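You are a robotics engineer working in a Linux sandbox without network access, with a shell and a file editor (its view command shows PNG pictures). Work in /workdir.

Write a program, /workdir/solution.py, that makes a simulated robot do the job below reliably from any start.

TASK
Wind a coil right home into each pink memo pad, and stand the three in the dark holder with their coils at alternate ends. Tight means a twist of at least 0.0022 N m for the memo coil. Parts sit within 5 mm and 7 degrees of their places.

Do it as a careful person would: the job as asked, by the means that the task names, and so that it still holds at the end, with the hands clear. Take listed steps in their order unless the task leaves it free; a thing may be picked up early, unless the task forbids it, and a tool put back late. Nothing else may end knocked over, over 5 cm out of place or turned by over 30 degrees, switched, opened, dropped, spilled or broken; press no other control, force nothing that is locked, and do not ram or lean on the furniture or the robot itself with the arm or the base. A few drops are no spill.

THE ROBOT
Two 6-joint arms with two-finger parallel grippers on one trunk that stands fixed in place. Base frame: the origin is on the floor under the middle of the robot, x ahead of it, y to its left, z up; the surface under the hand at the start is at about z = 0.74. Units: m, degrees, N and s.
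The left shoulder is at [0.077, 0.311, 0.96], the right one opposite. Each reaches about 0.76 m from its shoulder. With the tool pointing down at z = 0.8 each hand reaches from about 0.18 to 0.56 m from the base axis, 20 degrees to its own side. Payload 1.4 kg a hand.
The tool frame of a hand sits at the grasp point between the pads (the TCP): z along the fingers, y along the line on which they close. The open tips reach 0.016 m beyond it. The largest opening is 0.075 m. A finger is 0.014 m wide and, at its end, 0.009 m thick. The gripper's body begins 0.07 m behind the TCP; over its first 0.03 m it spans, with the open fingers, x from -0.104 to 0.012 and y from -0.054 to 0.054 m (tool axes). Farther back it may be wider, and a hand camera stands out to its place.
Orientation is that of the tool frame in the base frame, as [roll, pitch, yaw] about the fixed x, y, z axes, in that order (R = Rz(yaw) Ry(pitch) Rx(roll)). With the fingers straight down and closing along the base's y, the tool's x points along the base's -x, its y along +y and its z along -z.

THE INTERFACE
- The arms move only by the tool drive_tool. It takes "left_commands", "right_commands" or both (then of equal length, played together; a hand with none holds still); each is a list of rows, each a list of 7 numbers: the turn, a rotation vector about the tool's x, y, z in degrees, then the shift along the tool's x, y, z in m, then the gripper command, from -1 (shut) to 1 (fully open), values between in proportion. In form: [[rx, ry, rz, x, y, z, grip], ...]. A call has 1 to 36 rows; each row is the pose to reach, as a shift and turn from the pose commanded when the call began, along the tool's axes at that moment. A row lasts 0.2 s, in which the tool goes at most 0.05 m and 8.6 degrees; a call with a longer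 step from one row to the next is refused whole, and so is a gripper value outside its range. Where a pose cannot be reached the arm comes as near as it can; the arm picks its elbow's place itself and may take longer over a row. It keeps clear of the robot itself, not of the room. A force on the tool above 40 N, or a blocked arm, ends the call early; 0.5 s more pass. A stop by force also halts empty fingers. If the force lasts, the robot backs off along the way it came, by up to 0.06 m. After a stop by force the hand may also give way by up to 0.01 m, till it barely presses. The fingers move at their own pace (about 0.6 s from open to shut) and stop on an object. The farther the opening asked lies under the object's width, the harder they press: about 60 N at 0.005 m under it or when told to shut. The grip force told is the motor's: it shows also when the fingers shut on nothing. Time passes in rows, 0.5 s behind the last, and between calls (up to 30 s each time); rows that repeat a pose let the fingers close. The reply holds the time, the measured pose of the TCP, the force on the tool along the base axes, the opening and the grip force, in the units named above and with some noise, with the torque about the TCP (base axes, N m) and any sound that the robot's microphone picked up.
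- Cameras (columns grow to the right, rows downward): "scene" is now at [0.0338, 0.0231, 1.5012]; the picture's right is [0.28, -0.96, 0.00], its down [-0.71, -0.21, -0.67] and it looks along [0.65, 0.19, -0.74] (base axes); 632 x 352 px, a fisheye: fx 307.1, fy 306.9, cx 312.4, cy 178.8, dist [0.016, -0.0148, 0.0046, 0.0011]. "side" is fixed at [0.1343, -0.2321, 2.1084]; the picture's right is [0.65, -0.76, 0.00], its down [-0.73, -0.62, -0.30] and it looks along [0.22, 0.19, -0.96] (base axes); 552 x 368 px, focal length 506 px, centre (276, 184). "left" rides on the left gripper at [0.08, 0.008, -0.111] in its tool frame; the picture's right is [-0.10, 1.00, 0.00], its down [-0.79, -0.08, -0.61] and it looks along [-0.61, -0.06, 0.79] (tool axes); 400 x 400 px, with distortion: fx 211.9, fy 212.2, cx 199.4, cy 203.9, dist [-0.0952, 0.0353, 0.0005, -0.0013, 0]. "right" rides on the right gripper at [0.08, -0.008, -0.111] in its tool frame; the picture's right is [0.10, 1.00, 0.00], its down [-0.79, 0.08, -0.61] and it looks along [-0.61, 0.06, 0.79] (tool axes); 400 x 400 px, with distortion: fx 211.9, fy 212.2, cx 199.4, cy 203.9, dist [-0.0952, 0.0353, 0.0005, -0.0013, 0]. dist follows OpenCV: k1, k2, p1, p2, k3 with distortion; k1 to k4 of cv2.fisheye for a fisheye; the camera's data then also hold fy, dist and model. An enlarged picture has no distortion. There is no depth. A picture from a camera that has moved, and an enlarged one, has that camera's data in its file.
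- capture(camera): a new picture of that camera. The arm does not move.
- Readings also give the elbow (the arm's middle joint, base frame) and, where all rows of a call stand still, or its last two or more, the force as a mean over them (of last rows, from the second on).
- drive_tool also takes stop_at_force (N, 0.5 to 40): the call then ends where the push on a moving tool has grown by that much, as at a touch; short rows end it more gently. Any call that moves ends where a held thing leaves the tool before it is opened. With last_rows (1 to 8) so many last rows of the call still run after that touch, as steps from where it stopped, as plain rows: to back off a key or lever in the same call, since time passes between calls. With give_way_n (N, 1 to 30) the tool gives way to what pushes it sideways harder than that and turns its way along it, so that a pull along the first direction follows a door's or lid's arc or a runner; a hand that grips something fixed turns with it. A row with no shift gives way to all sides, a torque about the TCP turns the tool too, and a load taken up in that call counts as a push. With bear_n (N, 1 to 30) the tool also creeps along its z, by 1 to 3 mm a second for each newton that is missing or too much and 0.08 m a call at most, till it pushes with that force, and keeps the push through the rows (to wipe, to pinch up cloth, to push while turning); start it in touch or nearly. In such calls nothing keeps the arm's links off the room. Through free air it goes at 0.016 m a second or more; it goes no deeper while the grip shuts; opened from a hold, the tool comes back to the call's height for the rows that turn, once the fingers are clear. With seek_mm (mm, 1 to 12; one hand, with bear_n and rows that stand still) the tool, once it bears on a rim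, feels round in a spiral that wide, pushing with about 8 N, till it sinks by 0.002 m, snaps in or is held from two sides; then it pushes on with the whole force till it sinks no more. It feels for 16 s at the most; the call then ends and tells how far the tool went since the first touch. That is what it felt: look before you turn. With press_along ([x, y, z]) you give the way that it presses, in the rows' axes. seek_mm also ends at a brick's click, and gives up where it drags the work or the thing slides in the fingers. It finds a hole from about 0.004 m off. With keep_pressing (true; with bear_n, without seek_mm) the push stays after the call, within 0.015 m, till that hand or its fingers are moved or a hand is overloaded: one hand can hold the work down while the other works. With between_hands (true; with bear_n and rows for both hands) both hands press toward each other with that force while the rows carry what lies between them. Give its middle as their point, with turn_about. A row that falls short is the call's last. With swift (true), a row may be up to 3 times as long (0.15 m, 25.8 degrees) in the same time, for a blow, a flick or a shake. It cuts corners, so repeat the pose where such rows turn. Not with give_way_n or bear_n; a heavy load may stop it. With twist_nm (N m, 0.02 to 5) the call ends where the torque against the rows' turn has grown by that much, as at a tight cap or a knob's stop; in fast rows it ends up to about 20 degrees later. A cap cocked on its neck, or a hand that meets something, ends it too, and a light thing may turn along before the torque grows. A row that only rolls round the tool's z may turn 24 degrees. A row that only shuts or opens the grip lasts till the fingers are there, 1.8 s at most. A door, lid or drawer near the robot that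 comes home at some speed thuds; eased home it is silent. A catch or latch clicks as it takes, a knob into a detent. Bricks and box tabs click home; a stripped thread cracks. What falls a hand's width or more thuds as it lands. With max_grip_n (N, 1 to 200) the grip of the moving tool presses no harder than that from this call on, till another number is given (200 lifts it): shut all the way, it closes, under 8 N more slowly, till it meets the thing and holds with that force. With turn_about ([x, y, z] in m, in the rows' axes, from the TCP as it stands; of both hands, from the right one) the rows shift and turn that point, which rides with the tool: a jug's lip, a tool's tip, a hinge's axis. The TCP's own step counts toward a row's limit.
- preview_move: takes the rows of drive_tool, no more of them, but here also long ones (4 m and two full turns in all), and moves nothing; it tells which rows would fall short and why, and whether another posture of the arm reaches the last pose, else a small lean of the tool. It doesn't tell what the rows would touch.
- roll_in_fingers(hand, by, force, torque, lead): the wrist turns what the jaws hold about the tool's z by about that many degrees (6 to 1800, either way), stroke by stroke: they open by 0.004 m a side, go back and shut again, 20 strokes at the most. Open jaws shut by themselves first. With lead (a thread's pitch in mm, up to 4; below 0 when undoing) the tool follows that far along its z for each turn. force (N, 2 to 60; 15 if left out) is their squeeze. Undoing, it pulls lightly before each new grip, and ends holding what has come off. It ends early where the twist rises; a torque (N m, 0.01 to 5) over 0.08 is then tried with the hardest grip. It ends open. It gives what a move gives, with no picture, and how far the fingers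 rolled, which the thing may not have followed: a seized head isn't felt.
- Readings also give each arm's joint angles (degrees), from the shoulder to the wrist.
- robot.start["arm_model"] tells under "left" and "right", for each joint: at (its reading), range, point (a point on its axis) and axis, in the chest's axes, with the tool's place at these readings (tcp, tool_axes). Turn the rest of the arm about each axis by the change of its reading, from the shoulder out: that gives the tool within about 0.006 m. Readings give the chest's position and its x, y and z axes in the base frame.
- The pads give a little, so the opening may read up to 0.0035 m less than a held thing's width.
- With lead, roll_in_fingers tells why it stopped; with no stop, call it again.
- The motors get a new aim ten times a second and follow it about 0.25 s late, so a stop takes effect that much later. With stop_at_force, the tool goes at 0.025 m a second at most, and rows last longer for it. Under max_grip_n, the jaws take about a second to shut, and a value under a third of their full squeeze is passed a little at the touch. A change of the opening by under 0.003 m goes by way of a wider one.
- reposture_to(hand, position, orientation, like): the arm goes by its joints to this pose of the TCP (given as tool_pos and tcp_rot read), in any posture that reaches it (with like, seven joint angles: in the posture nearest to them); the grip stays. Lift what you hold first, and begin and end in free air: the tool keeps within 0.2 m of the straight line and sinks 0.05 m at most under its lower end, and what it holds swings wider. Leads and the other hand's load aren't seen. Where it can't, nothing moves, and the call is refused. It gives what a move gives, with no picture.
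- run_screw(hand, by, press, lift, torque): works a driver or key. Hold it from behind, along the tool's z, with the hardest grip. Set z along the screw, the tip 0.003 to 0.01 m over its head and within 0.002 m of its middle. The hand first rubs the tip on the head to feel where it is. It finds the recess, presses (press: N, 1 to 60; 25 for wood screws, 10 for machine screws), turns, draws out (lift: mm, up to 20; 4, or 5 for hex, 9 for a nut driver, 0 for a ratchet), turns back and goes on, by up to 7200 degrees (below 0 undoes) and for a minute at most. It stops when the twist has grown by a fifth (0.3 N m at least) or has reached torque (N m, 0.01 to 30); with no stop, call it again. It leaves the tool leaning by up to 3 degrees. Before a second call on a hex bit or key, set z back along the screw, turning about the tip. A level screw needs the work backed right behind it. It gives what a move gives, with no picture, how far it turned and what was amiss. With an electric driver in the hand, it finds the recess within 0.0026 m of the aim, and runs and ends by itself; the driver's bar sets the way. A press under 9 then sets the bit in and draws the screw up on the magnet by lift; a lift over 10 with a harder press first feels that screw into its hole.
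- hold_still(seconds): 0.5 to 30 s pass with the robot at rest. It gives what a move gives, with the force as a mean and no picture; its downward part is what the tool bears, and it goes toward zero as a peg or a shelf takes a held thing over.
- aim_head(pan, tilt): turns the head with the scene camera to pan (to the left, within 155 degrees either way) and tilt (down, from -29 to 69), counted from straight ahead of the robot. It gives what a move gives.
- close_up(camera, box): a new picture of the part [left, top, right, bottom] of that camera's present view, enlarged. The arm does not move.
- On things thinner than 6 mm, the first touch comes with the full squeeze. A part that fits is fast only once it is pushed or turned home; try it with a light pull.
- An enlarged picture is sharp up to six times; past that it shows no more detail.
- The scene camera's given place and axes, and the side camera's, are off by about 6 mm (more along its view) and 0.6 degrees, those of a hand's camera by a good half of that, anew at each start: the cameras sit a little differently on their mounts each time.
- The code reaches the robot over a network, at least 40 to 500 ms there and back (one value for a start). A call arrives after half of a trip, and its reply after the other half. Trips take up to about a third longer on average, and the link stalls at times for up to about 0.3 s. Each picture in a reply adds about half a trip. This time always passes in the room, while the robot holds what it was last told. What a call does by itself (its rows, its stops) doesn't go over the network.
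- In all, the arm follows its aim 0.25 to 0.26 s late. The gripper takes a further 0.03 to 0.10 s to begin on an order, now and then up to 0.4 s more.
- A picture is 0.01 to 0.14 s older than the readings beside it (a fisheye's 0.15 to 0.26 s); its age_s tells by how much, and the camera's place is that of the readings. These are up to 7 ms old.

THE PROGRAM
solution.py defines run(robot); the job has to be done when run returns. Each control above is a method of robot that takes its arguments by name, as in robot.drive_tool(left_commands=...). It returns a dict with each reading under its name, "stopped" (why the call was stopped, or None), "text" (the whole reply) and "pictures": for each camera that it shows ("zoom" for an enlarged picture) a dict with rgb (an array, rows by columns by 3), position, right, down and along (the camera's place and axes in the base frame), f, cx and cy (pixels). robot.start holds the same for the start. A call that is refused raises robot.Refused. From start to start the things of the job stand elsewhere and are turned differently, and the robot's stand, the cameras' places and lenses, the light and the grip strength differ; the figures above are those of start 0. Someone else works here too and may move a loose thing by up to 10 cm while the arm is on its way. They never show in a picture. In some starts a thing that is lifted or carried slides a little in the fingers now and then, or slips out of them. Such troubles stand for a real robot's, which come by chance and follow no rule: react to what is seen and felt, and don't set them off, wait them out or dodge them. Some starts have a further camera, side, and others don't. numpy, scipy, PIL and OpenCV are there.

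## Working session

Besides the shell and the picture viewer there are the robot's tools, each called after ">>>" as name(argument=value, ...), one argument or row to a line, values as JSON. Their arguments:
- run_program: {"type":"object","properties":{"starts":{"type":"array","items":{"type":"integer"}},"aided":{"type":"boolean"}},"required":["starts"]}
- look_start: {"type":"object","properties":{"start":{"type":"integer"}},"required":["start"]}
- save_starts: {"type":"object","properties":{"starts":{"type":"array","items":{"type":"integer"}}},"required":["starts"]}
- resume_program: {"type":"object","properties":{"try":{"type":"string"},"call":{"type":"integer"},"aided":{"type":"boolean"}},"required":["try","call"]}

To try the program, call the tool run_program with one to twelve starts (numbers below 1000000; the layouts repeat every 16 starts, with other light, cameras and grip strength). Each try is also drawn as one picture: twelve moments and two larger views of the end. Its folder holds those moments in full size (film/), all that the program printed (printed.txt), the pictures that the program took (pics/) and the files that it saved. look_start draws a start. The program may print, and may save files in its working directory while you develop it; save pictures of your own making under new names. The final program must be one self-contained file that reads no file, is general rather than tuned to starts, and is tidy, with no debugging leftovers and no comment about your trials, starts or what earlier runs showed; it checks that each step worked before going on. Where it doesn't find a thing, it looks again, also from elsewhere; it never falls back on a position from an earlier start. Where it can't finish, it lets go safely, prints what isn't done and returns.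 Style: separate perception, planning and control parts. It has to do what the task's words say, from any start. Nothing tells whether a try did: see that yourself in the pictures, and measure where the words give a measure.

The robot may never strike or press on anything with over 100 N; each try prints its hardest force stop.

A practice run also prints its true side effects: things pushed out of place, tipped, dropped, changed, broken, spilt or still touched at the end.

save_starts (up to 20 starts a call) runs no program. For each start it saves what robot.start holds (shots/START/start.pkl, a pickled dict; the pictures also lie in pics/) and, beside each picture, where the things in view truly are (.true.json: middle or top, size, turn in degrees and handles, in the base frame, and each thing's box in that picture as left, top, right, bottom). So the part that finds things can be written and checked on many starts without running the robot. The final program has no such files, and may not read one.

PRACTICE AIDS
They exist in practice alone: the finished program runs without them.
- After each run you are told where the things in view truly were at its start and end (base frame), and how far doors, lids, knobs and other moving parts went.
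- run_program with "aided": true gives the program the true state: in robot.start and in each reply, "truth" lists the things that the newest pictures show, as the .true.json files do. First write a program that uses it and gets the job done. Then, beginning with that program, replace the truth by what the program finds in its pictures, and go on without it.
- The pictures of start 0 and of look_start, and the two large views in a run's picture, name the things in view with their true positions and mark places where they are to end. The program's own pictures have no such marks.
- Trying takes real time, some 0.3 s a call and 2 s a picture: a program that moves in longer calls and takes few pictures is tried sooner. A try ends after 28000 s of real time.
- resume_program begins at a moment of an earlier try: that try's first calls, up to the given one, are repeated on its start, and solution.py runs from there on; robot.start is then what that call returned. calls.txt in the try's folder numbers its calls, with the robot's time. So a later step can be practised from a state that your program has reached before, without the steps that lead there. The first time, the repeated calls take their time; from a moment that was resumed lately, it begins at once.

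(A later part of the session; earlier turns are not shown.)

```bash
cd /workdir; cat src/p3_world.py
```

```text
# ---------------------------------------------------------------------------
# Perception: the bench
# ---------------------------------------------------------------------------

def level_grid(middle, half_x, half_y, cell):
    """Points on a level plane round a middle; x grows down the rows and y along them."""
    xs, ys = (np.arange(-round(half / cell), round(half / cell) + 1) * cell for half in (half_x, half_y))
    return np.stack(np.broadcast_arrays(xs[:, None], ys, 0.0), axis=-1) + middle


def plan_view(view, camera, grid):
    """The picture as seen from above on a level grid, and the cells that it covers."""
    points = carry(inverse(camera), grid)
    return sample(view.rgb, view.pixels(points)), view.shows(points, 1)


def find_plates(view, camera):
    """Rough x, y and yaw (radians) of the three wooden plates, by name; those not seen are left out."""
    grid = level_grid((0.5, 0, TABLE_HEIGHT + PLATE), 0.4, 0.7, 4 * MM)
    offsets = level_grid((0, 0, 0), 0.16, 0.16, 4 * MM)
    rgb, covered = plan_view(view, camera, grid)
    tone = chroma(rgb)
    warm = (covered & (tone[..., 0] > 0.06)).astype(np.float32)
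    not_cloth = (~covered | (tone[..., 0] > 0.03)).astype(np.float32)
    pink = (covered & (tone[..., 1] > 0.1)).astype(np.float32)
    found = {}
    for name, shape in FIXTURES.items():
        best = 0.45
        for yaw in range(-44, 45, 4):
            outside = (abs(carry(turn("z", -yaw), offsets)) - shape.high[0])[..., :2].max(axis=-1)
            plate, ring = outside < 0, (outside > 10 * MM) & (outside < 30 * MM)
            pads = np.minimum(cv2.filter2D(pink, -1, plate / plate.sum()) / 0.01, 1)
            score = (cv2.filter2D(warm, -1, plate / plate.sum()) - 1.5 * cv2.filter2D(not_cloth, -1, ring / ring.sum())
                     - 0.3 * (1 - pads if name == "rack" else pads))
            cell = np.unravel_index(score.argmax(), score.shape)
            if score[cell] > best:
                best, found[name] = score[cell], (*grid[cell][:2], np.radians(yaw))
        LOG("   plate", name, best, np.array(found.get(name, ())))
    return found


def best_oblong(grid, cells, width):
    """The upright pose at which an oblong of a pad's length and that width matches a patch of cells, or None."""
    offsets = level_grid((0, 0, 0), 0.066, 0.066, grid[1, 0, 0] - grid[0, 0, 0])
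    best, pose = 0.65, None
    for yaw in range(-90, 90, 3):
        outside = (abs(carry(turn("z", -yaw), offsets))[..., :2] - (PAD_LENGTH / 2, width / 2)).max(axis=-1)
        inside, ring = outside < 0, (outside > 4 * MM) & (outside < 10 * MM)
        score = cv2.filter2D(cells.astype(np.float32), -1, inside / inside.sum() - ring / ring.sum())
        if score.max() > best:
            best, pose = score.max(), upright(grid[np.unravel_index(score.argmax(), score.shape)], yaw)
    return pose


def find_loose_pads(view, camera, grid, free):
    """Rough poses, either way round, of a pad that lies on a grid or stands on its free cells.

    A cell is under a standing pad if the picture is pink or white at every height above it.
    """
    rgb, covered = plan_view(view, camera, grid + (0, 0, PAD_THICKNESS))
    face = best_oblong(grid, covered & (chroma(rgb)[..., 1] > 0.1), PAD_HEIGHT)
    if face is not None:
        yield face @ shift(y=PAD_HEIGHT / 2, z=COIL_RADIUS) @ turn("x", 90)
    under = free.copy()
    for height in (8 * MM, PAD_HEIGHT / 2, PAD_HEIGHT - 3 * MM):
        rgb, covered = plan_view(view, camera, grid + (0, 0, height))
        tone, bright = chroma(rgb), rgb.max(axis=-1)
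        warmth = tone[..., 0] - np.median(tone[covered, 0])
        white = (warmth > 0.06) & (warmth < 0.22) & (bright > 0.6 * np.median(bright))
        under &= covered & (white | (tone[..., 1] > 0.1))
    foot = best_oblong(grid, under, PAD_THICKNESS)
    if foot is not None:
        yield foot


ArmState = namedtuple("ArmState", "tool joints gap")
Sight = namedtuple("Sight", "camera pose views")


def read_arm(reply, hand):
    rotation = Rotation.from_euler("xyz", reply[f"{hand}_tcp_rot"], degrees=True).as_matrix()
    return ArmState(frame(rotation, reply[f"{hand}_tool_pos"]),
                    np.radians(reply[f"{hand}_joint angles"])[Chain.JOINTS], reply[f"{hand}_finger_gap"])


class World:
    """Where everything is.

    One Kalman filter holds the places of the fixtures together with how far the joints and
    cameras are off their readings. Each loose thing is held relative to what bears it.
    """

    DOUBTS = {
        "left joints": spread(2.0, np.radians(2.0)), "right joints": spread(2.0, np.radians(2.0)),
        "left": spread(0.3, 2.5 * MM), "right": spread(0.3, 2.5 * MM), "scene": spread(0.5, 4 * MM),
        "play": np.radians([0.15, 0.1, 0.1, 0.1, 0.15, 0.2]), "table": np.array([4 * MM]),
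        **{name: np.array([12 * MM, 12 * MM, np.radians(3)]) for name in FIXTURES},
    }

    def __init__(self, start):
        self.chains = {hand: Chain(start, hand) for hand in HANDS}
        self.note(start)
        self.mounts = {hand: inverse(self.arms[hand].tool) @ picture_pose(start["pictures"][hand])
                       for hand in HANDS}
        ends = np.cumsum([len(doubt) for doubt in self.DOUBTS.values()])
        self.part = {name: slice(end - len(doubt), end) for (name, doubt), end in zip(self.DOUBTS.items(), ends)}
        self.values = np.zeros(ends[-1])
        self.covariance = np.diag(np.concatenate(list(self.DOUBTS.values())) ** 2)
        self.things = {}
        self.tight = set()
        self.playing = None
        self.postures = {hand: self.arms[hand].joints for hand in HANDS}

    def note(self, reply):
        self.arms = {hand: read_arm(reply, hand) for hand in HANDS}

    def _reset(self, name, values=0.0):
        part = self.part[name]
        self.values[part] = values
        self.covariance[part, :] = self.covariance[:, part] = 0.0
        self.covariance[part, part] = np.diag(self.DOUBTS[name] ** 2)

    def set_out(self, plates):
        """Begin with the plates as roughly found, the pads in the rack and the coils on their pegs."""
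        for name, place in plates.items():
            self._reset(name, place)
        self.things.update({pad: ("rack", slot) for pad, slot in zip(PADS, RACK_SLOTS)})
        self.things.update({coil: ("board", peg) for coil, peg in PEGS.items()})

    def joint_errors(self, hand, values=None):
        values = self.values if values is None else values
        return values[self.part[f"{hand} joints"]] + values[self.part["play"]] * (hand == self.playing)

    def pose(self, name, values=None):
        values = self.values if values is None else values
        if name in self.things:
            bearer, relative = self.things[name]
            return self.pose(bearer, values) @ relative
        if name in HANDS:
            chain, arm = self.chains[name], self.arms[name]
            return (chain.tool(arm.joints + self.joint_errors(name, values))
                    @ inverse(chain.tool(arm.joints)) @ arm.tool)
        table = shift(z=TABLE_HEIGHT + values[self.part["table"]][0])
        if name == "table":
            return table
        x, y, yaw = values[self.part[name]]
        return table @ nudge((0, 0, yaw, x, y, PLATE))

    def bearer(self, name):
        return self.things[name][0]

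    def borne_by(self, bearer):
        """The first thing that a hand, pad or fixture bears, or None."""
        return next((name for name in self.things if self.bearer(name) == bearer), None)

    def put(self, name, bearer, pose=None):
        """From now on a thing moves with that bearer."""
        pose = self.pose(name) if pose is None else pose
        self.things[name] = (bearer, inverse(self.pose(bearer)) @ pose)

    def over(self, fixture, points):
        """Which points are above a fixture's plate."""
        return (abs(carry(inverse(self.pose(fixture)), points)) < FIXTURES[fixture].high[0])[..., :2].all(axis=-1)

    def over_plates(self, points):
        return np.any([self.over(fixture, points) for fixture in FIXTURES], axis=0)

    def put_down(self, name, pose):
        """From now on a thing is borne by the fixture or the table that is under it."""
        self.put(name, next((fixture for fixture in FIXTURES if self.over(fixture, pose[:3, 3])), "table"), pose)

    def standing(self, pose):
        """How a pad stands at the place and heading of a pose: on the cloth, on a plate or aslant over its edge."""
        along = np.linspace(-PAD_LENGTH / 2, PAD_LENGTH / 2, 31)
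        pose = self.pose("table") @ levelled(pose)
        high = self.over_plates(carry(pose, np.outer(along, (1, 0, 0))))
        if high[15] or not high.any():
            return pose @ shift(z=PLATE * high[15])
        edge = min(along[high], key=abs)
        heel = -np.sign(edge) * PAD_LENGTH / 2
        return pose @ shift(x=heel) @ turn("y", np.degrees(np.arcsin(PLATE / (heel - edge)))) @ shift(x=-heel)

    def obstacles(self, pad):
        """Points all over the fixtures and the loose things, but for one pad and its coil."""
        outlines = {**{name: shape.points for name, shape in FIXTURES.items()}, **dict.fromkeys(PADS, PAD.points),
                    **dict.fromkeys(COILS, helix(np.arange(0, COIL_TURNS, 0.25)))}
        return np.vstack([carry(self.pose(name), points) for name, points in outlines.items()
                          if name not in (pad, self.borne_by(pad))])

    def let_fall(self, name):
        """A thing has left the fingers: a coil is to be sought on its peg, a pad on whatever is under it."""
        if name in COILS:
            self.things[name] = ("board", PEGS[name])
        else:
            self.put_down(name, self.standing(self.pose(name)))
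            self.tight.clear()  # its fall may have turned any coil

    def camera(self, sight, values=None):
        values = self.values if values is None else values
        seat = self.pose(sight.camera, values) @ self.mounts[sight.camera] if sight.camera in HANDS else sight.pose
        return seat @ nudge(values[self.part[sight.camera]])

    def scene(self, sight, values=None, without=None):
        """The solid things, posed in the frame of the sight's camera."""
        shapes = {**FIXTURES, **{hand: gripper_shape(self.arms[hand].gap) for hand in HANDS},
                  **dict.fromkeys(PADS, PAD)}
        back = inverse(self.camera(sight, values))
        return {name: (shape, back @ self.pose(name, values)) for name, shape in shapes.items() if name != without}

    def _gain(self, measure, noise):
        """Kalman gain and slope for a small vector that depends on the state."""
        now = measure(self.values)
        slope = np.stack([(measure(self.values + 1e-6 * unit) - now) / 1e-6
                          for unit in np.eye(len(self.values))], axis=1)
        expected = slope @ self.covariance @ slope.T + noise ** 2 * np.eye(len(now))
        return self.covariance @ slope.T @ np.linalg.inv(expected), slope

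    def begin_sight(self, camera, pose):
        """A new picture: the joints' play is unknown again, and their sag may have changed."""
        self._reset("play")
        self.playing = camera
        if camera in HANDS:
            self.arms[camera] = self.arms[camera]._replace(tool=pose @ inverse(self.mounts[camera]))
            moved = np.linalg.norm((self.arms[camera].joints - self.postures[camera])[:4])
            self.postures[camera] = self.arms[camera].joints
            self.loosen(camera, np.hypot(0.03, 0.2 * moved))

    def loosen(self, hand, degrees):
        """Trust less what has been learnt of an arm's joints."""
        part = self.part[f"{hand} joints"]
        self.covariance[part, part] += np.eye(6) * np.radians(degrees) ** 2

    def observe(self, sight, search=0.0):
        """Learn from the outlines of the fixtures. With search, the camera may be so many radians off."""
        values = self.values
        if search:
            goal = self.camera(sight) @ best_turn(sight.views[0], self.scene(sight), FIXTURES, search)
            gain, _ = self._gain(lambda trial: difference(self.camera(sight, trial), goal), 1e-4)
            values = values - gain @ difference(self.camera(sight), goal)

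        def find(trial, reach):
            scene = self.scene(sight, trial)
            return [find_edges(view, scene, name, reach)
                    for view in (sight.views[:1] if reach > 3 else sight.views) for name in FIXTURES]

        def poses_of(trial):
            back = inverse(self.camera(sight, trial))
            return {name: back @ self.pose(name, trial) for name in FIXTURES}

        fit = adjust(find, poses_of, self.values, np.linalg.inv(self.covariance), values,
                     (10, 7, 5, 3, 2) if search else (5, 3, 2))
        LOG("   observe", sight.camera, fit.agreeing.sum(), fit.sought.sum(), STEP(self.camera(sight, fit.values), self.camera(sight)))
        if fit.agreeing.sum() < max(25, 0.45 * fit.sought.sum()):
            return False
        self.values, self.covariance = fit.values, np.linalg.inv(fit.information)
        return True

    def centre_on(self, hand, point):
        """Learn from a point that is known to lie midway between the shut fingers."""
        part = self.part[hand]
        seen = inverse(self.pose(hand) @ self.mounts[hand] @ nudge(self.values[part]))
        held = {name: seen @ self.pose(name) for name in self.things if self.bearer(name) == hand}

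        def aside(values):
            return carry(self.mounts[hand] @ nudge(values[part]) @ seen, point)[1:2]

        LOG("   centre_on", hand, aside(self.values) * 1e3)
        gain, slope = self._gain(aside, 0.3 * MM)
        self.values = self.values - gain @ aside(self.values)
        self.covariance = self.covariance - gain @ slope @ self.covariance
        for name, pose in held.items():
            self.things[name] = (hand, self.mounts[hand] @ nudge(self.values[part]) @ pose)


class Eyes:
    """Takes pictures and brings the world up to date with them."""

    def __init__(self, robot, world):
        self.robot, self.world = robot, world

    def capture(self, camera, points=None):
        """A whole picture and, given points, an enlarged one around them."""
        picture = self.robot.capture(camera=camera)["pictures"][camera]
        pose = picture_pose(picture)
        self.world.begin_sight(camera, pose)
        sight = Sight(camera, pose, [View(picture, pose)])
        if points is not None:
            self.enlarge(sight, points)
        return sight

    def enlarge(self, sight, points):
        whole = sight.views[0]
        pixels = whole.pixels(carry(inverse(self.world.camera(sight)), points))
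        half = np.clip(np.ptp(pixels, axis=0).max() / 2 + 3, 20, whole.size.min() / 2 - 1)
        middle = np.clip((pixels.min(axis=0) + pixels.max(axis=0)) / 2, half, whole.size - half)
        box = [int(value) for value in np.r_[middle - half, middle + half]]
        sight.views.append(View(self.robot.close_up(camera=sight.camera, box=box)["pictures"]["zoom"], sight.pose))

    def look(self, hand, points):
        """A picture by a hand's camera, enlarged around some points, from which the hand's place is learnt."""
        sight = self.capture(hand, points)
        if not self.world.observe(sight):
            covariance = self.world.covariance.copy()
            self.world.loosen(hand, 0.7)
            if self.world.observe(sight, search=0.07):
                self.enlarge(sight, points)
            else:
                self.world.covariance = covariance
        return sight

    def survey(self):
        """Find the three fixtures with the head's camera."""
        sight = self.capture("scene")
        plates = find_plates(sight.views[0], sight.pose)
        if len(plates) < len(FIXTURES):
            return False
        self.world.set_out(plates)
        for name in FIXTURES:
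            self.enlarge(sight, self.around(name, 15 * MM))
        return self.world.observe(sight, search=0.02)

    def around(self, name, margin=5 * MM):
        """The corners of a box round a thing."""
        if name in COILS:
            low, high = np.array([-COIL_RADIUS, -COIL_RADIUS, 0]), np.array([COIL_RADIUS, COIL_RADIUS, COIL_LENGTH])
        else:
            shape = FIXTURES.get(name, PAD)
            low, high = shape.low[0], shape.high[0]
        return carry(self.world.pose(name), list(product(*zip(low - margin, high + margin))))

    def _expect_pad(self, name, reach):
        """Where a pad may be on what bears it: poses, the likeliest first; the pivot of its freedom; the doubt."""
        bearer, relative = self.world.things[name]
        along = [shift(x=x * MM) for x in (0, *range(-reach, reach + 1, 6))]
        if bearer in HANDS:
            pivot = carry(inverse(relative), (0, 0, PINCH)) * (1, 0, 1)
            square = swung(relative[:3, 1], (0, np.sign(relative[1, 1]), 0)) @ frame(relative[:3, :3])
            pose = self.world.pose(bearer) @ shift(z=PINCH) @ square @ shift(*-pivot)
            slides = [shift(z=z * MM) for z in (0, -3.75, -7.5, -11.25, -15, -18.75, 3.75)]
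            poses = [pose @ step @ slide for step, slide in product(along, slides)]
            return poses, pivot, spread((1, 1.5, 1), (1.5 * MM, 1.5 * MM, 2 * MM))
        poses = [self.world.pose(name) @ step for step in along]
        if not stands(relative):
            return poses, np.array([0, 0, PAD_HEIGHT / 2]), spread((5, 4, 3), (5 * MM, 2.5 * MM, 5 * MM))
        if bearer == "table":
            doubt = spread((0.7, 0.7, 5), (6 * MM, 6 * MM, 1.5 * MM))
        else:
            doubt = spread((1.5, 0.3, 1), (3 * MM, 1.5 * MM, 0.2 * MM))
        return [self.world.standing(pose) for pose in poses], np.zeros(3), doubt

    def see_pad(self, sight, name, coil=None, reach=3, ways=1):
        """Measure a pad near where it is thought to be, together with the coil in it if one is named.

        With its coil, it is sought up to reach millimetres along itself, and so many ways round.
        """
        poses, pivot, doubt = self._expect_pad(name, reach)
        camera, scene = self.world.camera(sight), self.world.scene(sight, without=name)
        guesses = [inverse(camera) @ pose @ flip for pose, flip in product(poses, PAD_FLIPS[:ways])]
        if coil is None:
            pose = fit_pad(sight.views, scene, guesses[:1], pivot, doubt)
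        else:
            pose = fit_pad(sight.views, scene, guesses, pivot, doubt, self.world.things[coil][1])
        if pose is not None:
            LOG("   see", name, STEP(camera @ pose, self.world.pose(name)))
            self.world.put(name, self.world.bearer(name), camera @ pose)
        return pose is not None

    def search(self, name):
        """Look with the head's camera for a pad far round its last place."""
        world = self.world
        grid = level_grid((*world.pose(name)[:2, 3], world.pose("table")[2, 3]), 0.16, 0.16, 1.5 * MM)
        grid[..., 2] += PLATE * world.over_plates(grid)
        free = np.all([(abs(carry(inverse(world.pose(pad)), grid))[..., :2] > (60 * MM, 15 * MM)).any(axis=-1)
                       for pad in PADS if pad != name], axis=0)
        sight = self.capture("scene", grid.reshape(-1, 3))
        before = world.things[name]
        for pose in find_loose_pads(sight.views[-1], world.camera(sight), grid, free):
            LOG("   search", name, pose[:3, 3] * 1e3, heading(pose), stands(pose))
            world.put_down(name, pose)
            self.enlarge(sight, self.around(name, 25 * MM))
            reach, ways = (33, 2) if stands(pose) else (3, 4)
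            if self.see_pad(sight, name, world.borne_by(name), reach, ways):
                return
        world.things[name] = before

    def see_coil(self, sight, name, reach=4.5 * MM):
        """Measure a coil near where it is thought to be."""
        camera = self.world.camera(sight)
        pose = fit_coil(sight.views[-1], self.world.scene(sight), inverse(camera) @ self.world.pose(name), reach)
        if pose is not None:
            LOG("   see", name, STEP(camera @ pose, self.world.pose(name)))
            self.world.put(name, self.world.bearer(name), camera @ pose)
        return pose is not None
```

```bash
cd /workdir; cat src/p4_planning.py src/p5_control.py
```

```text
# ---------------------------------------------------------------------------
# Planning
# ---------------------------------------------------------------------------

FINGERS_DOWN = turn("y", 180)
SIDE = {"left": 1, "right": -1}
COIL_PINCH, PAD_PINCH = 15 * MM, 20 * MM  # how far below its top a thing is held

Strokes = namedtuple("Strokes", "lean first last")
Move = namedtuple("Move", "hand grip path")  # the grip in a pad's frame, and the poses that the pad goes through


def hand_at(point, yaw, lean, roll=0.0):
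    """The tool pose that pinches at a point; its fingers lean from straight down towards the yaw."""
    return upright(point, yaw) @ turn("x", roll) @ turn("y", -lean) @ FINGERS_DOWN @ shift(z=-PINCH)


def hand_terms(pose):
    """The point, yaw, lean and roll that give a tool pose."""
    yaw, roll, pitch = Rotation.from_matrix((pose @ FINGERS_DOWN)[:3, :3]).as_euler("ZXY", degrees=True)
    return np.r_[carry(pose, (0, 0, PINCH)), yaw, -pitch, roll]


def glide(start, goal, step, degrees=7.5):
    """Evenly spaced poses after start up to goal. The yaw never goes round behind the hand."""
    first, last = hand_terms(start), hand_terms(goal)
    swing = abs(last - first)[3:]
    way = np.linalg.norm((last - first)[:3])
    count = int(np.ceil(max(1, way / step, np.hypot(swing[0] + swing[2], swing[1]) / degrees)))
    return [hand_at(terms[:3], *terms[3:]) for terms in np.linspace(first, last, count + 1)[1:]]


def winding(start, axis, degrees, room=np.inf):
    """Poses after start that turn clockwise about an upright axis and follow the pitch as far as there is room."""
    angles = np.linspace(0, degrees, int(degrees / 7.5) + 2)[1:]
    return [upright((*axis[:2], -min(angle / 360 * COIL_PITCH, room)), -angle) @ shift(*-axis[:2]) @ start
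            for angle in angles]


def raised(pose, height):
    return shift(z=height) @ pose


def tipped(place, face, degrees):
    """A pad's pose when it is tipped from a standing place about its foot; face (1 or -1) is the side that goes up."""
    return place @ shift(z=COIL_RADIUS * np.sin(np.radians(degrees))) @ turn("x", face * degrees)


def coil_end_grip(face):
    """A grip with the very fingertips on the free end of a lying pad's coil, leaning back for the tip."""
    end = THREAD @ shift(z=COIL_HOME + COIL_LENGTH - 6 * MM)
    return end @ turn("x", -90 * face) @ hand_at((0, 0, 5.5 * MM), -90 * face, -25)


def edge_grip(face, yaw, lean):
    """A grip with the very fingertips on the foot and the top edge of a lying pad."""
    return shift(z=PAD_HEIGHT / 2) @ turn("x", -90 * face) @ hand_at((0, 0, (4 + lean / 12) * MM), yaw, lean)


class Planner:
    """Chooses hand poses that the arms can reach."""

    SPARE = 4.0
    STRAIGHTEST_ELBOW = np.radians(32)

    def __init__(self, world):
        self.world = world

    def joints_for(self, hand, pose):
        """The joint readings at which the tool is truly at a pose, or None if there are none."""
        chain, errors = self.world.chains[hand], self.world.joint_errors(hand)
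        seed = chain.home.copy()
        offset, home = pose[:2, 3] - chain.points[0, :2], chain.points[3, :2] - chain.points[0, :2]
        swing = np.arctan2(offset[1], offset[0]) - np.arctan2(home[1], home[0])
        seed[0] += swing * chain.axes[0, 2]
        seed[5] += (np.radians(hand_terms(pose)[3] - hand_terms(chain.home_tool)[3]) - swing) * chain.axes[5, 2]
        joints = chain.solve(pose, seed)
        return None if joints is None else joints - errors

    def reaches(self, hand, *poses):
        for pose in poses:
            joints = self.joints_for(hand, pose)
            if (joints is None or self.world.chains[hand].margin(joints) < self.SPARE
                    or joints[2] < self.STRAIGHTEST_ELBOW):
                return False
        return True

    def command(self, hand, pose):
        """The pose to ask for, in the robot's own readings, so that the tool truly gets to a pose."""
        joints = self.joints_for(hand, pose)
        if joints is None:
            raise Trouble(f"the {hand} hand cannot reach {np.round(pose[:3, 3], 3)}")
        return self.world.chains[hand].tool(joints)

    def parking(self, hand):
        return hand_at((0.27, SIDE[hand] * 0.46, 0.97), 0, 0)

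    def view_of(self, hand, point, yaw, lean, distance):
        """A pose from which the hand's camera sees a point, or None."""
        for slant in range(lean, 46, 10):
            pose = hand_at(point, yaw, slant) @ shift(z=-distance)
            if self.reaches(hand, pose):
                return pose
        return None

    def strokes(self, hand, thread):
        """Lean, first yaw and last yaw of the best winding stroke about a pad's thread."""
        ends = [carry(thread, (0, 0, height)) for height in (PAD_HEIGHT + 14 * MM, PAD_HEIGHT + COIL_LENGTH)]
        options = []
        for lean in (15, 20, 25, 30):
            first = None
            for yaw in range(90, -131, -10):
                if not self.reaches(hand, *(hand_at(point, yaw, lean) for point in ends)):
                    first = None
                    continue
                first = yaw if first is None else first
                options.append((min(first - yaw, 200) - 4 * lean, -abs(first + yaw + 40), lean, first, yaw))
        if not options or max(options)[3] - max(options)[4] < 60:
            raise Trouble("a pad is out of reach for winding")
        return Strokes(*max(options)[2:])

    def entry_yaw(self, hand, thread, strokes):
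        """The yaw at which to bring a coil over a thread."""
        lean, first, last = strokes
        point = carry(thread, (0, 0, PAD_HEIGHT + COIL_LENGTH + 5 * MM))
        for yaw in range(min(first, 40), last + 80, -10):
            if self.reaches(hand, hand_at(point, yaw, lean)):
                return yaw
        return min(first, last + 90)

    def coil_grip(self, hand, coil, lean):
        """The tool pose at which to take a standing coil."""
        point = carry(coil, (0, 0, COIL_LENGTH - COIL_PINCH))
        for slant, yaw in product((lean, lean + 5), (20, -20, 0, -45, 45, -70)):
            grip = hand_at(point, yaw, slant)
            if self.reaches(hand, grip, raised(grip, 85 * MM)):
                return grip
        raise Trouble("a coil is out of reach")

    def pad_grip(self, hand, pad, place):
        """A grip across a pad's faces, in the pad's frame, that serves both where it is and at a place.

        With its wide side towards the coil (yaw 180) the hand has to lean more, to stay clear of it.
        """
        for lean, yaw in ((10, 0), (15, 0), (20, 0), (20, 180), (25, 0), (25, 180), (30, 180)):
            grip = hand_at((0, 0, PAD_HEIGHT - PAD_PINCH), yaw, lean)
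            if self.reaches(hand, *(raised(pose @ grip, height) for pose in (pad, place) for height in (0, 55 * MM))):
                return grip
        return None

    def cloth_places(self, yaws=(-80, -100, -60, -40, -20, 0, 100, 80, 120, 140, 160, 180)):
        """Poses for a pad on the free cloth in front of the fixtures."""
        x, z = self.world.pose("rack")[0, 3] - 0.165, self.world.pose("table")[2, 3]
        return [upright((x, y, z), yaw) for y, yaw in product((0.02, 0.06, -0.02, 0.1, -0.1), yaws)]

    def passing(self, pad, slot):
        """Which hand can stand a pad where on the cloth, for the right hand to take it on to a slot."""
        for place, hand in product(self.cloth_places(), HANDS):
            if self.pad_grip(hand, pad, place) is not None and self.pad_grip("right", place, slot) is not None:
                return hand, place
        raise Trouble("there is no way to pass a pad on to the holder")

    def resting_place(self, hand, grip):
        """Where on the cloth a hand can stand the pad that it holds with that grip."""
        for place in self.cloth_places():
            if self.reaches(hand, place @ grip, raised(place @ grip, 55 * MM)):
                return place
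        raise Trouble("there is no place to stand a pad")

    def can_make(self, move, obstacles):
        """Whether a hand reaches along a move and above it, clear of obstacles and of the robot's trunk."""
        poses = [raised(pose @ move.grip, height) for pose, height in product(move.path, (0, 45 * MM))]
        return all(carry(pose, HAND_ROOM.points)[:, 0].min() > TRUNK_FRONT
                   and not HAND_ROOM.holds_any(carry(inverse(pose), obstacles))
                   for pose in poses) and self.reaches(move.hand, *poses)

    def tipping(self, pad, obstacles):
        """The move that tips a pad up on its foot where it lies, or None."""
        face, place = np.sign(pad[2, 1]), self.world.pose("table") @ levelled(pad)
        path = [tipped(place, face, degrees) for degrees in (90, 70, 50, 30, 15, 0)]
        distance, angle = apart(pad, path[0])
        if distance > 6 * MM or angle > 6:
            return None
        moves = (Move(hand, coil_end_grip(face), path) for hand in HANDS)
        return next((move for move in moves if self.can_make(move, obstacles)), None)

    def shifting(self, pad, obstacles):
        """The move that takes a lying pad to where it can be tipped up or, failing that, turns it half way."""
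        face = np.sign(pad[2, 1])
        along = [tipped(place, face, 90) for place in self.cloth_places((0, 180, 20, -20, 160, -160))]
        across = [tipped(place, face, 90) for place in self.cloth_places((90, -90))]
        goals = [goal for goal in along if self.tipping(goal, obstacles)] + across
        for goal, lean, hand, yaw in product(goals, (0, 15, 30), HANDS, (0, 180)):
            move = Move(hand, edge_grip(face, yaw, lean), [pad, goal])
            if self.can_make(move, obstacles):
                return move
        raise Trouble("a fallen pad is out of reach")

    def righting(self, name):
        """The moves that shift a lying pad to where a hand has room, and the one that tips it up there."""
        pad, obstacles, shifts = self.world.pose(name), self.world.obstacles(name), []
        while len(shifts) < 3:
            tip = self.tipping(pad, obstacles)
            if tip is not None:
                return shifts, tip
            shifts.append(self.shifting(pad, obstacles))
            pad = shifts[-1].path[-1]
        raise Trouble(f"there is no way to stand {name} up")


# ---------------------------------------------------------------------------
# Control
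# ---------------------------------------------------------------------------

FULL_GAP = 75 * MM
CLEAR_HEIGHT = 0.14  # above the table
BRISK, STEADY, GENTLE, CREEPING = 30 * MM, 12 * MM, 6 * MM, 2 * MM  # per row
TOUCH, CONTACT = 3.5, 6.0  # newtons

# The fingers slip on a coil that is home at many times the twist that makes it tight.
Grip = namedtuple("Grip", "width force")
GRIPS = {**dict.fromkeys(COILS, Grip(COIL_WIDTH, 8)), **dict.fromkeys(PADS, Grip(PAD_THICKNESS, 20)),
         "the fallen pad": Grip(PAD_HEIGHT, 20), "the fallen pad's coil": Grip(COIL_WIDTH, 20)}


class Arm:
    """Drives one arm to true poses; the planner turns those into the robot's own."""

    def __init__(self, robot, hand, world, planner):
        self.robot, self.hand, self.world, self.planner = robot, hand, world, planner
        self.aim = world.arms[hand].tool
        self.grip = 2 * min(world.arms[hand].gap, FULL_GAP) / FULL_GAP - 1
        self.force = np.zeros(3)

    @property
    def pose(self):
        return self.world.pose(self.hand)

    @property
    def gap(self):
        return self.world.arms[self.hand].gap

    @property
    def is_shut(self):
        return self.grip == -1

    @property
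    def pressing(self):
        return np.linalg.norm(self.force) > CONTACT

    def _drive(self, aims, **options):
        """Play poses as rows, each relative to the aim at which its call begins."""
        for first in range(0, len(aims), 36):
            batch = aims[first:first + 36]
            steps = [inverse(self.aim) @ aim for aim in batch]
            rows = [[*Rotation.from_matrix(step[:3, :3]).as_rotvec(degrees=True).tolist(),
                     *step[:3, 3].tolist(), float(self.grip)] for step in steps]
            reply = self.robot.drive_tool(**{f"{self.hand}_commands": rows}, **options)
            self.world.note(reply)
            self.force = np.array(reply.get(f"{self.hand}_mean force", reply[f"{self.hand}_ft_force"]))
            self.aim, reading = batch[-1], self.world.arms[self.hand].tool
            distance, angle = apart(self.aim, reading)
            LOG("      drive", self.hand, len(rows), STEP(reading, self.aim), self.force, self.gap, reply["stopped"] or "")
            if reply["stopped"] or (not self.pressing and (distance > 6 * MM or angle > 2)):
                self.aim = reading
            if reply["stopped"]:
                raise Trouble(f"the {self.hand} arm was stopped: {reply['stopped']}")

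    def follow(self, poses):
        """Go through true poses, passing over any on the way that are out of reach."""
        aims = [self.aim]
        for pose in [pose for pose in poses[:-1] if self.planner.joints_for(self.hand, pose) is not None] + poses[-1:]:
            aims += glide(aims[-1], self.planner.command(self.hand, pose), 45 * MM, 8.2)
        self._drive(aims[1:] + aims[-1:])

    def go(self, *goals, step=BRISK):
        """Go along straight legs through some poses, by at most step in a row."""
        for legs, tolerance in ((goals, 6 * MM), (goals[-1:], 12 * MM)):
            poses = [self.pose @ inverse(self.world.arms[self.hand].tool) @ self.aim]
            for goal in legs:
                poses += glide(poses[-1], goal, step)
            self.follow(poses[1:])
            if apart(self.pose, goals[-1])[0] < (12 * MM if self.pressing else tolerance):
                return
            if self.pressing:
                break
        raise Trouble(f"the {self.hand} hand did not get to where it was sent")

    def travel(self, goal):
        """Take the empty hand over the top of everything to a pose."""
        level = self.world.pose("table")[2, 3] + CLEAR_HEIGHT
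        rise, drop = (raised(pose, max(0.0, level - pose[2, 3])) for pose in (self.pose, goal))
        self.go(rise, drop, goal)

    def park(self):
        self.travel(self.planner.parking(self.hand))

    def rise(self, height, step=GENTLE):
        self.go(raised(self.pose, height), step=step)

    def settle(self, goal, tolerance, about=None):
        """Lead the aim on until the readings agree with a pose nearby, or the hand meets something.

        The tolerance holds at the origin and along the axes of a pose that rides with the tool.
        """
        lever = np.eye(4) if about is None else inverse(goal) @ about
        wanted = self.planner.command(self.hand, goal) @ lever
        for _ in range(10):
            miss = difference(inverse(self.world.arms[self.hand].tool @ lever) @ wanted, np.eye(4))
            if self.pressing or (abs(miss) < tolerance).all():
                return
            aim = self.aim @ lever @ nudge(0.7 * miss * (abs(miss) > tolerance / 2)) @ inverse(lever)
            self._drive(glide(self.aim, aim, STEADY) + [aim])

    def creep(self, way):
        """A short straight move of the aim, which keeps the lead that it has been given."""
        step = difference(*(self.planner.command(self.hand, pose) for pose in (shift(*way) @ self.pose, self.pose)))
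        count = int(np.linalg.norm(way) / CREEPING) + 1
        aims = [displaced(self.aim, part * step) for part in np.linspace(0, 1, count + 1)[1:]]
        self._drive(aims + aims[-1:] * 3)

    def touch_down(self, depth, slack=15 * MM):
        """Lower what is held until it bears, which should be after about that depth."""
        free, start = min(self.force[2], 1.0), self.pose[2, 3]
        step = depth - 1 * MM
        while self.force[2] - free < TOUCH:
            if start - self.pose[2, 3] > depth + slack:
                raise Trouble(f"the {self.hand} hand met nothing to set its load on")
            self.creep((0, 0, -max(step, 1.5 * MM)))
            step = 0.0

    def _work_fingers(self, grip, gap, **options):
        """Give the fingers an order, and more time if they are late in getting to a gap."""
        self.grip = grip
        for _ in range(2):
            self._drive([self.aim] * 2, **options)
            if abs(self.gap - gap) < 3 * MM:
                return

    def open(self, gap):
        self._work_fingers(2 * gap / FULL_GAP - 1, gap)

    def release(self):
        self.open(self.gap + 14 * MM)

    def shut_on(self, name):
        self._work_fingers(-1.0, GRIPS[name].width, max_grip_n=GRIPS[name].force)
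        self.check_grip(name)

    def holds(self, name):
        return abs(self.gap - GRIPS[name].width) < 3 * MM

    def check_grip(self, name):
        if not self.holds(name):
            raise Trouble(f"{name} is not between the fingers")

    def look_for(self, name, see):
        """Call see() until it is content: twice from here, then, if the fingers are open, from other sides."""
        if see() or see():
            return
        if not self.is_shut:
            x, y, z, yaw, lean, _ = hand_terms(self.pose)
            for swing in (30, -30, 60):
                pose = hand_at((x, y, z + 10 * MM), yaw + swing, lean)
                if self.planner.reaches(self.hand, pose):
                    self.go(pose, step=STEADY)
                    if see():
                        return
        raise Trouble(f"{name} was not found")
```

```bash
cd /workdir; cat src/dev.py src/faults2.py srch.py; ls runs | tail -30
```

```text
# ---- development wrapper ----
import pickle as _pk, time as _time, traceback as _tb, os as _os
np.set_printoptions(precision=2, suppress=True, linewidth=200)
_LOGF = [None]
def LOG(*a): print(*a, file=_LOGF[0], flush=True)
def STEP(a, b):
    d = difference(a, b)
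    return "deg %s mm %s" % (np.degrees(d[:3]), d[3:] * 1e3)
def _pack(r):
    r = dict(r)
    if r.get("pictures"):
        r["pictures"] = {k: {**p, "rgb": cv2.imencode(".png", p["rgb"])[1].tobytes()} for k, p in r["pictures"].items()}
    return r
def _unpack(r):
    r = dict(r)
    if r.get("pictures"):
        r["pictures"] = {k: {**p, "rgb": cv2.imdecode(np.frombuffer(p["rgb"], np.uint8), 1)} for k, p in r["pictures"].items()}
    return r
class EndOfTape(BaseException): pass
class Proxy:
    def __init__(s, robot, tape=None, n=0):
        s._r = robot; s._tape = tape; s._n = n; s._out = []
        s.Refused = robot.Refused if robot else type("Refused", (Exception,), {})
        s.start = _unpack(tape[0][2]) if tape else robot.start
        s._out.append(("start", {}, _pack(s.start))); s._truth = {}
    def __getattr__(s, name):
        def call(**kw):
            i = len(s._out)
            if i <= s._n and i < len(s._tape):
                if s._tape[i][0] != name and name == "drive_tool":
                    LOG("      (replay: extra drive)"); return _unpack([c for c in s._out if c[0] in ("drive_tool", "start")][-1][2])
                while s._tape[i][0] != name:
                    LOG("      (replay: skipped %d %s)" % (i, s._tape[i][0])); s._out.append(s._tape[i]); i += 1
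                    if i >= len(s._tape): raise EndOfTape()
                r = _unpack(s._tape[i][2]); s._out.append(s._tape[i])
            elif s._r is None: raise EndOfTape()
            else:
                r = getattr(s._r, name)(**kw); s._out.append((name, kw, _pack(r)))
            if name in ("capture", "close_up"):
                LOG("      #%d %s %s" % (i, name, kw))
                if name == "close_up" and "truth" in r:
                    LOG("        truth", "; ".join("%s %s y%s t%s f%s" % (t["name"][-4:], t["centre"], t["yaw"], t["tilt"], t["foot_top_z"][0]) for t in r["truth"] if "leaflet" not in t["name"]))
            for k in r:
                if "sound" in k: LOG("      #%d SOUND" % i, r[k])
            return r
        return call
_run = run
def run(robot):
    import copy
    tape = _pk.load(open("/workdir/runs/%s/tape.pkl" % RESUME[0], "rb")) if RESUME else None
    p = Proxy(robot, tape, RESUME[1] if RESUME else 0)
    _LOGF[0] = open("log.txt", "w"); snaps = []
    def wrap(m):
        orig = getattr(Eyes, m)
        def f(self, sight, *a, **k):
            w = self.world
            snaps.append((len(p._out) - 1, m, a, copy.deepcopy(dict(values=w.values, covariance=w.covariance, things=w.things, playing=w.playing, arms={h: tuple(x) for h, x in w.arms.items()}))))
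            return orig(self, sight, *a, **k)
        setattr(Eyes, m, f)
    wrap("see_pad"); wrap("see_coil")
    t0 = _time.time()
    try: _run(p)
    except Exception: LOG(_tb.format_exc()); print(_tb.format_exc()[-260:])
    finally:
        _pk.dump(p._out, open("tape.pkl", "wb")); _pk.dump(snaps, open("snaps.pkl", "wb")); print("real %.0f s" % (_time.time() - t0))
RESUME = None

# ---- development only: a drop on each pad's way ----
def _drop(arm):
    arm.open(24 * MM); arm.grip = -1.0; arm._drive([arm.aim] * 4)
    raise Trouble("injected drop")
def _inject(robot):
    rng = np.random.default_rng(int(abs(robot.start["right_tool_pos"][0]) * 1e6) + SEED)
    old = Placing.bring_over; count = {}
    nth = {pad: (0 if pad == "pad 1" else int(rng.integers(2))) for pad in PADS}
    def bring_over(self, arm, place):
        count[self.pad] = count.get(self.pad, -1) + 1
        if count[self.pad] != nth[self.pad]: return old(self, arm, place)
        front, _, level = self.world.pose("rack")[:3, 3] + (-0.14, 0, WALL_HEIGHT + 18 * MM)
        legs = [upright((min(pose[0, 3], front), pose[1, 3], level), heading(pose)) for pose in (self.pose, place)]
        arm.rise(level - self.pose[2, 3])
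        kind = rng.choice(KINDS); part = rng.uniform(0.05, 0.95)
        if kind == "tip":
            a, b = (hand_terms(self.holding_at(arm, p)) for p in legs)
            t = a + part * (b - a); roll = rng.choice([-20, 20])
            LOG("FAULT tip", self.pad, part, roll)
            arm.go(self.holding_at(arm, legs[0]), hand_at(t[:3], t[3], t[4], t[5] + roll), step=20 * MM)
            _drop(arm)
        poses = [arm.pose]
        for goal in legs + [raised(place, level - place[2, 3])]: poses += glide(poses[-1], self.holding_at(arm, goal), 20 * MM)
        k = int(part * (len(poses) - 1)) + 1
        LOG("FAULT slip", self.pad, k, len(poses), hand_terms(poses[k]))
        real = arm.robot
        class R:
            def drive_tool(s, **kw):
                key = arm.hand + "_commands"; rows = kw[key]
                for row in rows[max(0, len(rows) - 5):]: row[6] = 2 * 13 / 75 - 1
                return real.drive_tool(**kw)
        if k > 5: arm.follow(poses[1:k - 3]); first = k - 3
        else: first = 1
        arm.robot = R()
        try: arm.follow(poses[first:k + 4])
        finally: arm.robot = real
        arm._drive([arm.aim] * 4)
        raise Trouble("injected slip" if arm.gap < 4 * MM else "injected slide")
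    Placing.bring_over = bring_over
_run_dev = run
def run(robot):
    _inject(robot); _run_dev(robot)
SEED = 1; KINDS = ["tip", "slip"]
"""srch.py RUN... : replay every head-camera search offline"""
import sys, rp, prog, pickle, numpy as np, cv2, io, time
from prog import *
for run in sys.argv[1:]:
    t=rp.tape(run); sn=list(rp.snaps(run))
    for i,(name,kw,r) in enumerate(t):
        if name=='capture' and kw['camera']=='scene' and i>60:
            j,m,a,make=[s for s in sn if s[0]>i][0] if any(s[0]>i for s in sn) else sn[-1]
            eyes,_,_=make(); w=eyes.world; pad=a[0]; truth=t[i+1][2]['truth']
            pads=[x for x in truth if 'pad' in x['name']]
            pose=picture_pose(rp.pic(t,i)); w.playing='scene'
            sight=Sight("scene",pose,[View(rp.pic(t,k),pose) for k in (i,i+1)])
            view,camera=sight.views[-1],w.camera(sight)
            mid=carry(camera,np.linalg.inv(view.basis)[:,2]) if False else None
            loose=[x for x in pads if x['centre'][2]<0.775]
            c=loose[0]['centre'] if loose else w.pose(pad)[:3,3]
            grid = level_grid((c[0]+.01,c[1]-.03, w.pose("table")[2, 3]), 0.16, 0.16, 1.5 * MM)
            free=~np.any([w.over(f, grid) for f in FIXTURES], axis=0)
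            buf=io.StringIO(); prog._LOGF[0]=buf; t0=time.time()
            cands=list(find_loose_pads(view,camera,grid,free)); sc=[float(l.split()[-1]) for l in buf.getvalue().splitlines()]
            out=[]
            for p,s in zip(cands,sc):
                m=carry(p,(0,0,PAD_HEIGHT/2))
                d=np.linalg.norm(m[:2]-c[:2])*1e3
                out.append("%s%.2f d%.0f a%.0f"%("S" if stands(p) else "L",s,d,(heading(p)-loose[0]['yaw']+90)%180-90 if loose else 0))
            print(run[4:],i,[(x['centre'],x['tilt']) for x in loose],out,"%.1fs"%(time.time()-t0))
025_start20
025_start21
025_start26
025_start28
025_start3
026_start0
027_start0
027_start1
027_start10
027_start12
027_start13
027_start14
027_start15
027_start2
027_start22
027_start3
027_start4
027_start5
028_start16
028_start17
028_start18
028_start19
028_start20
028_start21
028_start23
028_start26
028_start28
028_start29
028_start30
028_start31
```

```bash
cd /workdir; grep -n "_expect_pad" -A22 src_025/p3_world.py | sed -n 1,30p; cat rp.py; cat ev2.py; cat ph3.py
```

```text
300:    def _expect_pad(self, name):
301-        """Where a pad may be on what bears it: poses, the likeliest first; the pivot of its freedom; the doubt."""
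302-        bearer, relative = self.world.things[name]
303-        along, upward, pivot = (0, 3, -3), (0,), np.zeros(3)
304-        if bearer in HANDS:
305-            upward += (-3.75, -7.5, -11.25, -15, -18.75, 3.75)
306-            pivot = carry(inverse(relative), (0, 0, PINCH)) * (1, 0, 1)
307-            square = swung(relative[:3, 1], (0, np.sign(relative[1, 1]), 0)) @ frame(relative[:3, :3])
308-            relative = shift(z=PINCH) @ square @ shift(*-pivot)
309-            doubt = spread((1, 1.5, 1), (1.5 * MM, 1.5 * MM, 2 * MM))
310-        elif not stands(relative):
311-            pivot = np.array([0, 0, PAD_HEIGHT / 2])
312-            doubt = spread((5, 4, 3), (5 * MM, 2.5 * MM, 5 * MM))
313-        elif bearer == "table":
314-            along += (9, -9, 15, -15)
315-            relative, doubt = levelled(relative), spread((0.7, 0.5, 5), (6 * MM, 6 * MM, 1.5 * MM))
316-        else:
317-            relative, doubt = levelled(relative), spread((1.5, 0.3, 1), (3 * MM, 1.5 * MM, 0.2 * MM))
318-        pose = self.world.pose(bearer) @ relative
319-        return [pose @ shift(x * MM, 0, z * MM) for x, z in product(along, upward)], pivot, doubt
320-
321-    def see_pad(self, sight, name, coil=None, ways=1):
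322-        """Measure a pad near where it is thought to be, together with the coil in it if one is named."""
323:        poses, pivot, doubt = self._expect_pad(name)
324-        camera, scene = self.world.camera(sight), self.world.scene(sight, without=name)
325-        guesses = [inverse(camera) @ pose @ flip for pose, flip in product(poses, PAD_FLIPS[:ways])]
326-        if coil is None:
327-            pose = fit_pad(sight.views, scene, guesses[:1], pivot, doubt)
328-        else:
329-            pose = fit_pad(sight.views, scene, guesses, pivot, doubt, self.world.things[coil][1])
"""offline replay of a run's tape through the present program"""
import sys,pickle,io,contextlib
import prog
from prog import *
from PIL import Image
def tape(run): return pickle.load(open(f'/workdir/runs/{run}/tape.pkl','rb'))
def pic(t,i):
    r=prog._unpack(t[i][2]); return list(r['pictures'].values())[0]
def sheet(t,idx,out='/tmp/m1.png',cols=4,size=500):
    ims=[]
    for i in idx:
        im=pic(t,i)['rgb']; h,w=im.shape[:2]; s=size/max(h,w)
        a=np.zeros((size,size,3),np.uint8); b=cv2.resize(im,(int(w*s),int(h*s)),interpolation=cv2.INTER_CUBIC); a[:b.shape[0],:b.shape[1]]=b
        cv2.putText(a,str(i),(5,18),0,.6,(255,255,0),2); ims.append(a)
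    while len(ims)%cols: ims.append(ims[0]*0)
    Image.fromarray(np.vstack([np.hstack(ims[k:k+cols]) for k in range(0,len(ims),cols)])).save(out)
def replay(run,n=10**6,quiet=False):
    t=tape(run); p=Proxy(None,t,n); j=Job(p)
    try:
        with contextlib.redirect_stdout(io.StringIO() if quiet else sys.stdout): j.run()
    except EndOfTape: pass
    return j
def main():
    t=tape(sys.argv[1])
    if len(sys.argv)>2: sheet(t,[int(a) for a in sys.argv[2:]])
    else: print([(i,c[0][:3]) for i,c in enumerate(t) if c[0] in('capture','close_up')])
def snaps(run):
    """yields (index, method, args, eyes, sight)"""
    t=tape(run); start=prog._unpack(t[0][2])
    for i,m,a,st in pickle.load(open(f'/workdir/runs/{run}/snaps.pkl','rb')):
        def make(i=i,st=st):
            import copy
            w=World(start); st=copy.deepcopy(st)
            w.values,w.covariance,w.things,w.playing=st['values'],st['covariance'],st['things'],st['playing']
            w.arms={h:ArmState(*x) for h,x in st['arms'].items()}
            k=i
            while t[k][0]!='capture': k-=1
            pose=picture_pose(pic(t,k))
            return Eyes(None,w),Sight(t[k][1]['camera'],pose,[View(pic(t,j),pose) for j in range(k,i+1) if t[j][0] in('capture','close_up')]),t[i][2].get('truth')
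        yield i,m,a,make
if __name__=='__main__': main()
"""ev2.py RUN pad_index from_pattern nth n : the story of one pad"""
import sys,re
run,k,pat,nth,n=sys.argv[1],int(sys.argv[2]),sys.argv[3],int(sys.argv[4]),int(sys.argv[5])
out=[]; seen=0; last=None; idx=''
for l in open(f'/workdir/runs/{run}/log.txt'):
    if re.search(pat,l): seen+=1
    if seen<=nth: continue
    m=re.match(r'\s+#(\d+) close_up',l)
    if m: idx=m.group(1)
    if 'truth' in l:
        th=re.findall(r'(pad|coil) \[([-\d.]+), ([-\d.]+), ([-\d.]+)\] y([-\d.]+) t(\d+)',l)
        s="      %s | %s"%(" ".join(th[k][1:])," ".join(th[3+k][1:])) if len(th)==6 else "      "+str(th)[:150]
        if s!=last: out.append(s+"  #"+idx)
        last=s
    elif re.match(r'take|FAULT|lying|bind|passing|   search|   wind|   home|   down|   in slot'+(sys.argv[6] if len(sys.argv)>6 else ''),l) or 'stopped in' in l: out.append(re.sub(r'\s+',' ',l.strip())[:130])
print("\n".join(out[:n]))
"""ph3.py PREFIX : every backward turn (>=1.5 deg) of a coil that was home"""
import sys,re,glob
n=0
for f in sorted(glob.glob(f'/workdir/runs/{sys.argv[1]}*/log.txt')):
    hist={0:[],1:[],2:[]}; ctx=''
    for l in open(f):
        if re.match(r'(bind|take|tipping|   home|   wind)',l): ctx=re.sub(r'\s+',' ',l.rstrip())[:48]
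        if 'truth' in l:
            th=re.findall(r'(pad|coil) \[([-\d.]+), ([-\d.]+), ([-\d.]+)\] y([-\d.]+) t(\d+)',l)
            pads=[tuple(map(float,t[1:])) for t in th if t[0]=='pad']; coils=[tuple(map(float,t[1:])) for t in th if t[0]=='coil']
            if len(pads)==3 and len(coils)==3:
                for k in range(3):
                    c,p=coils[k],pads[k]
                    if p[4]<10 and abs(((p[0]-c[0])**2+(p[1]-c[1])**2)**.5-.044)<.003 and c[2]-p[2]<0.0135:
                        hist[k].append(((c[3]-p[3]+180)%360-180,ctx))
    for k,h in hist.items():
        if not h: continue
        n+=1; best=h[0][0]; 
        for ph,ctx in h:
            if ph-best>=2.5: print(f.split('/')[-2],k,best,'->',ph,ctx); best=ph
            best=min(best,ph)
        if -67<h[-1][0]<-55: print(f.split('/')[-2],k,'seq',[int(p) for p,_ in h[:6]],[c for _,c in h[:4]])
print(n,'coils')
```

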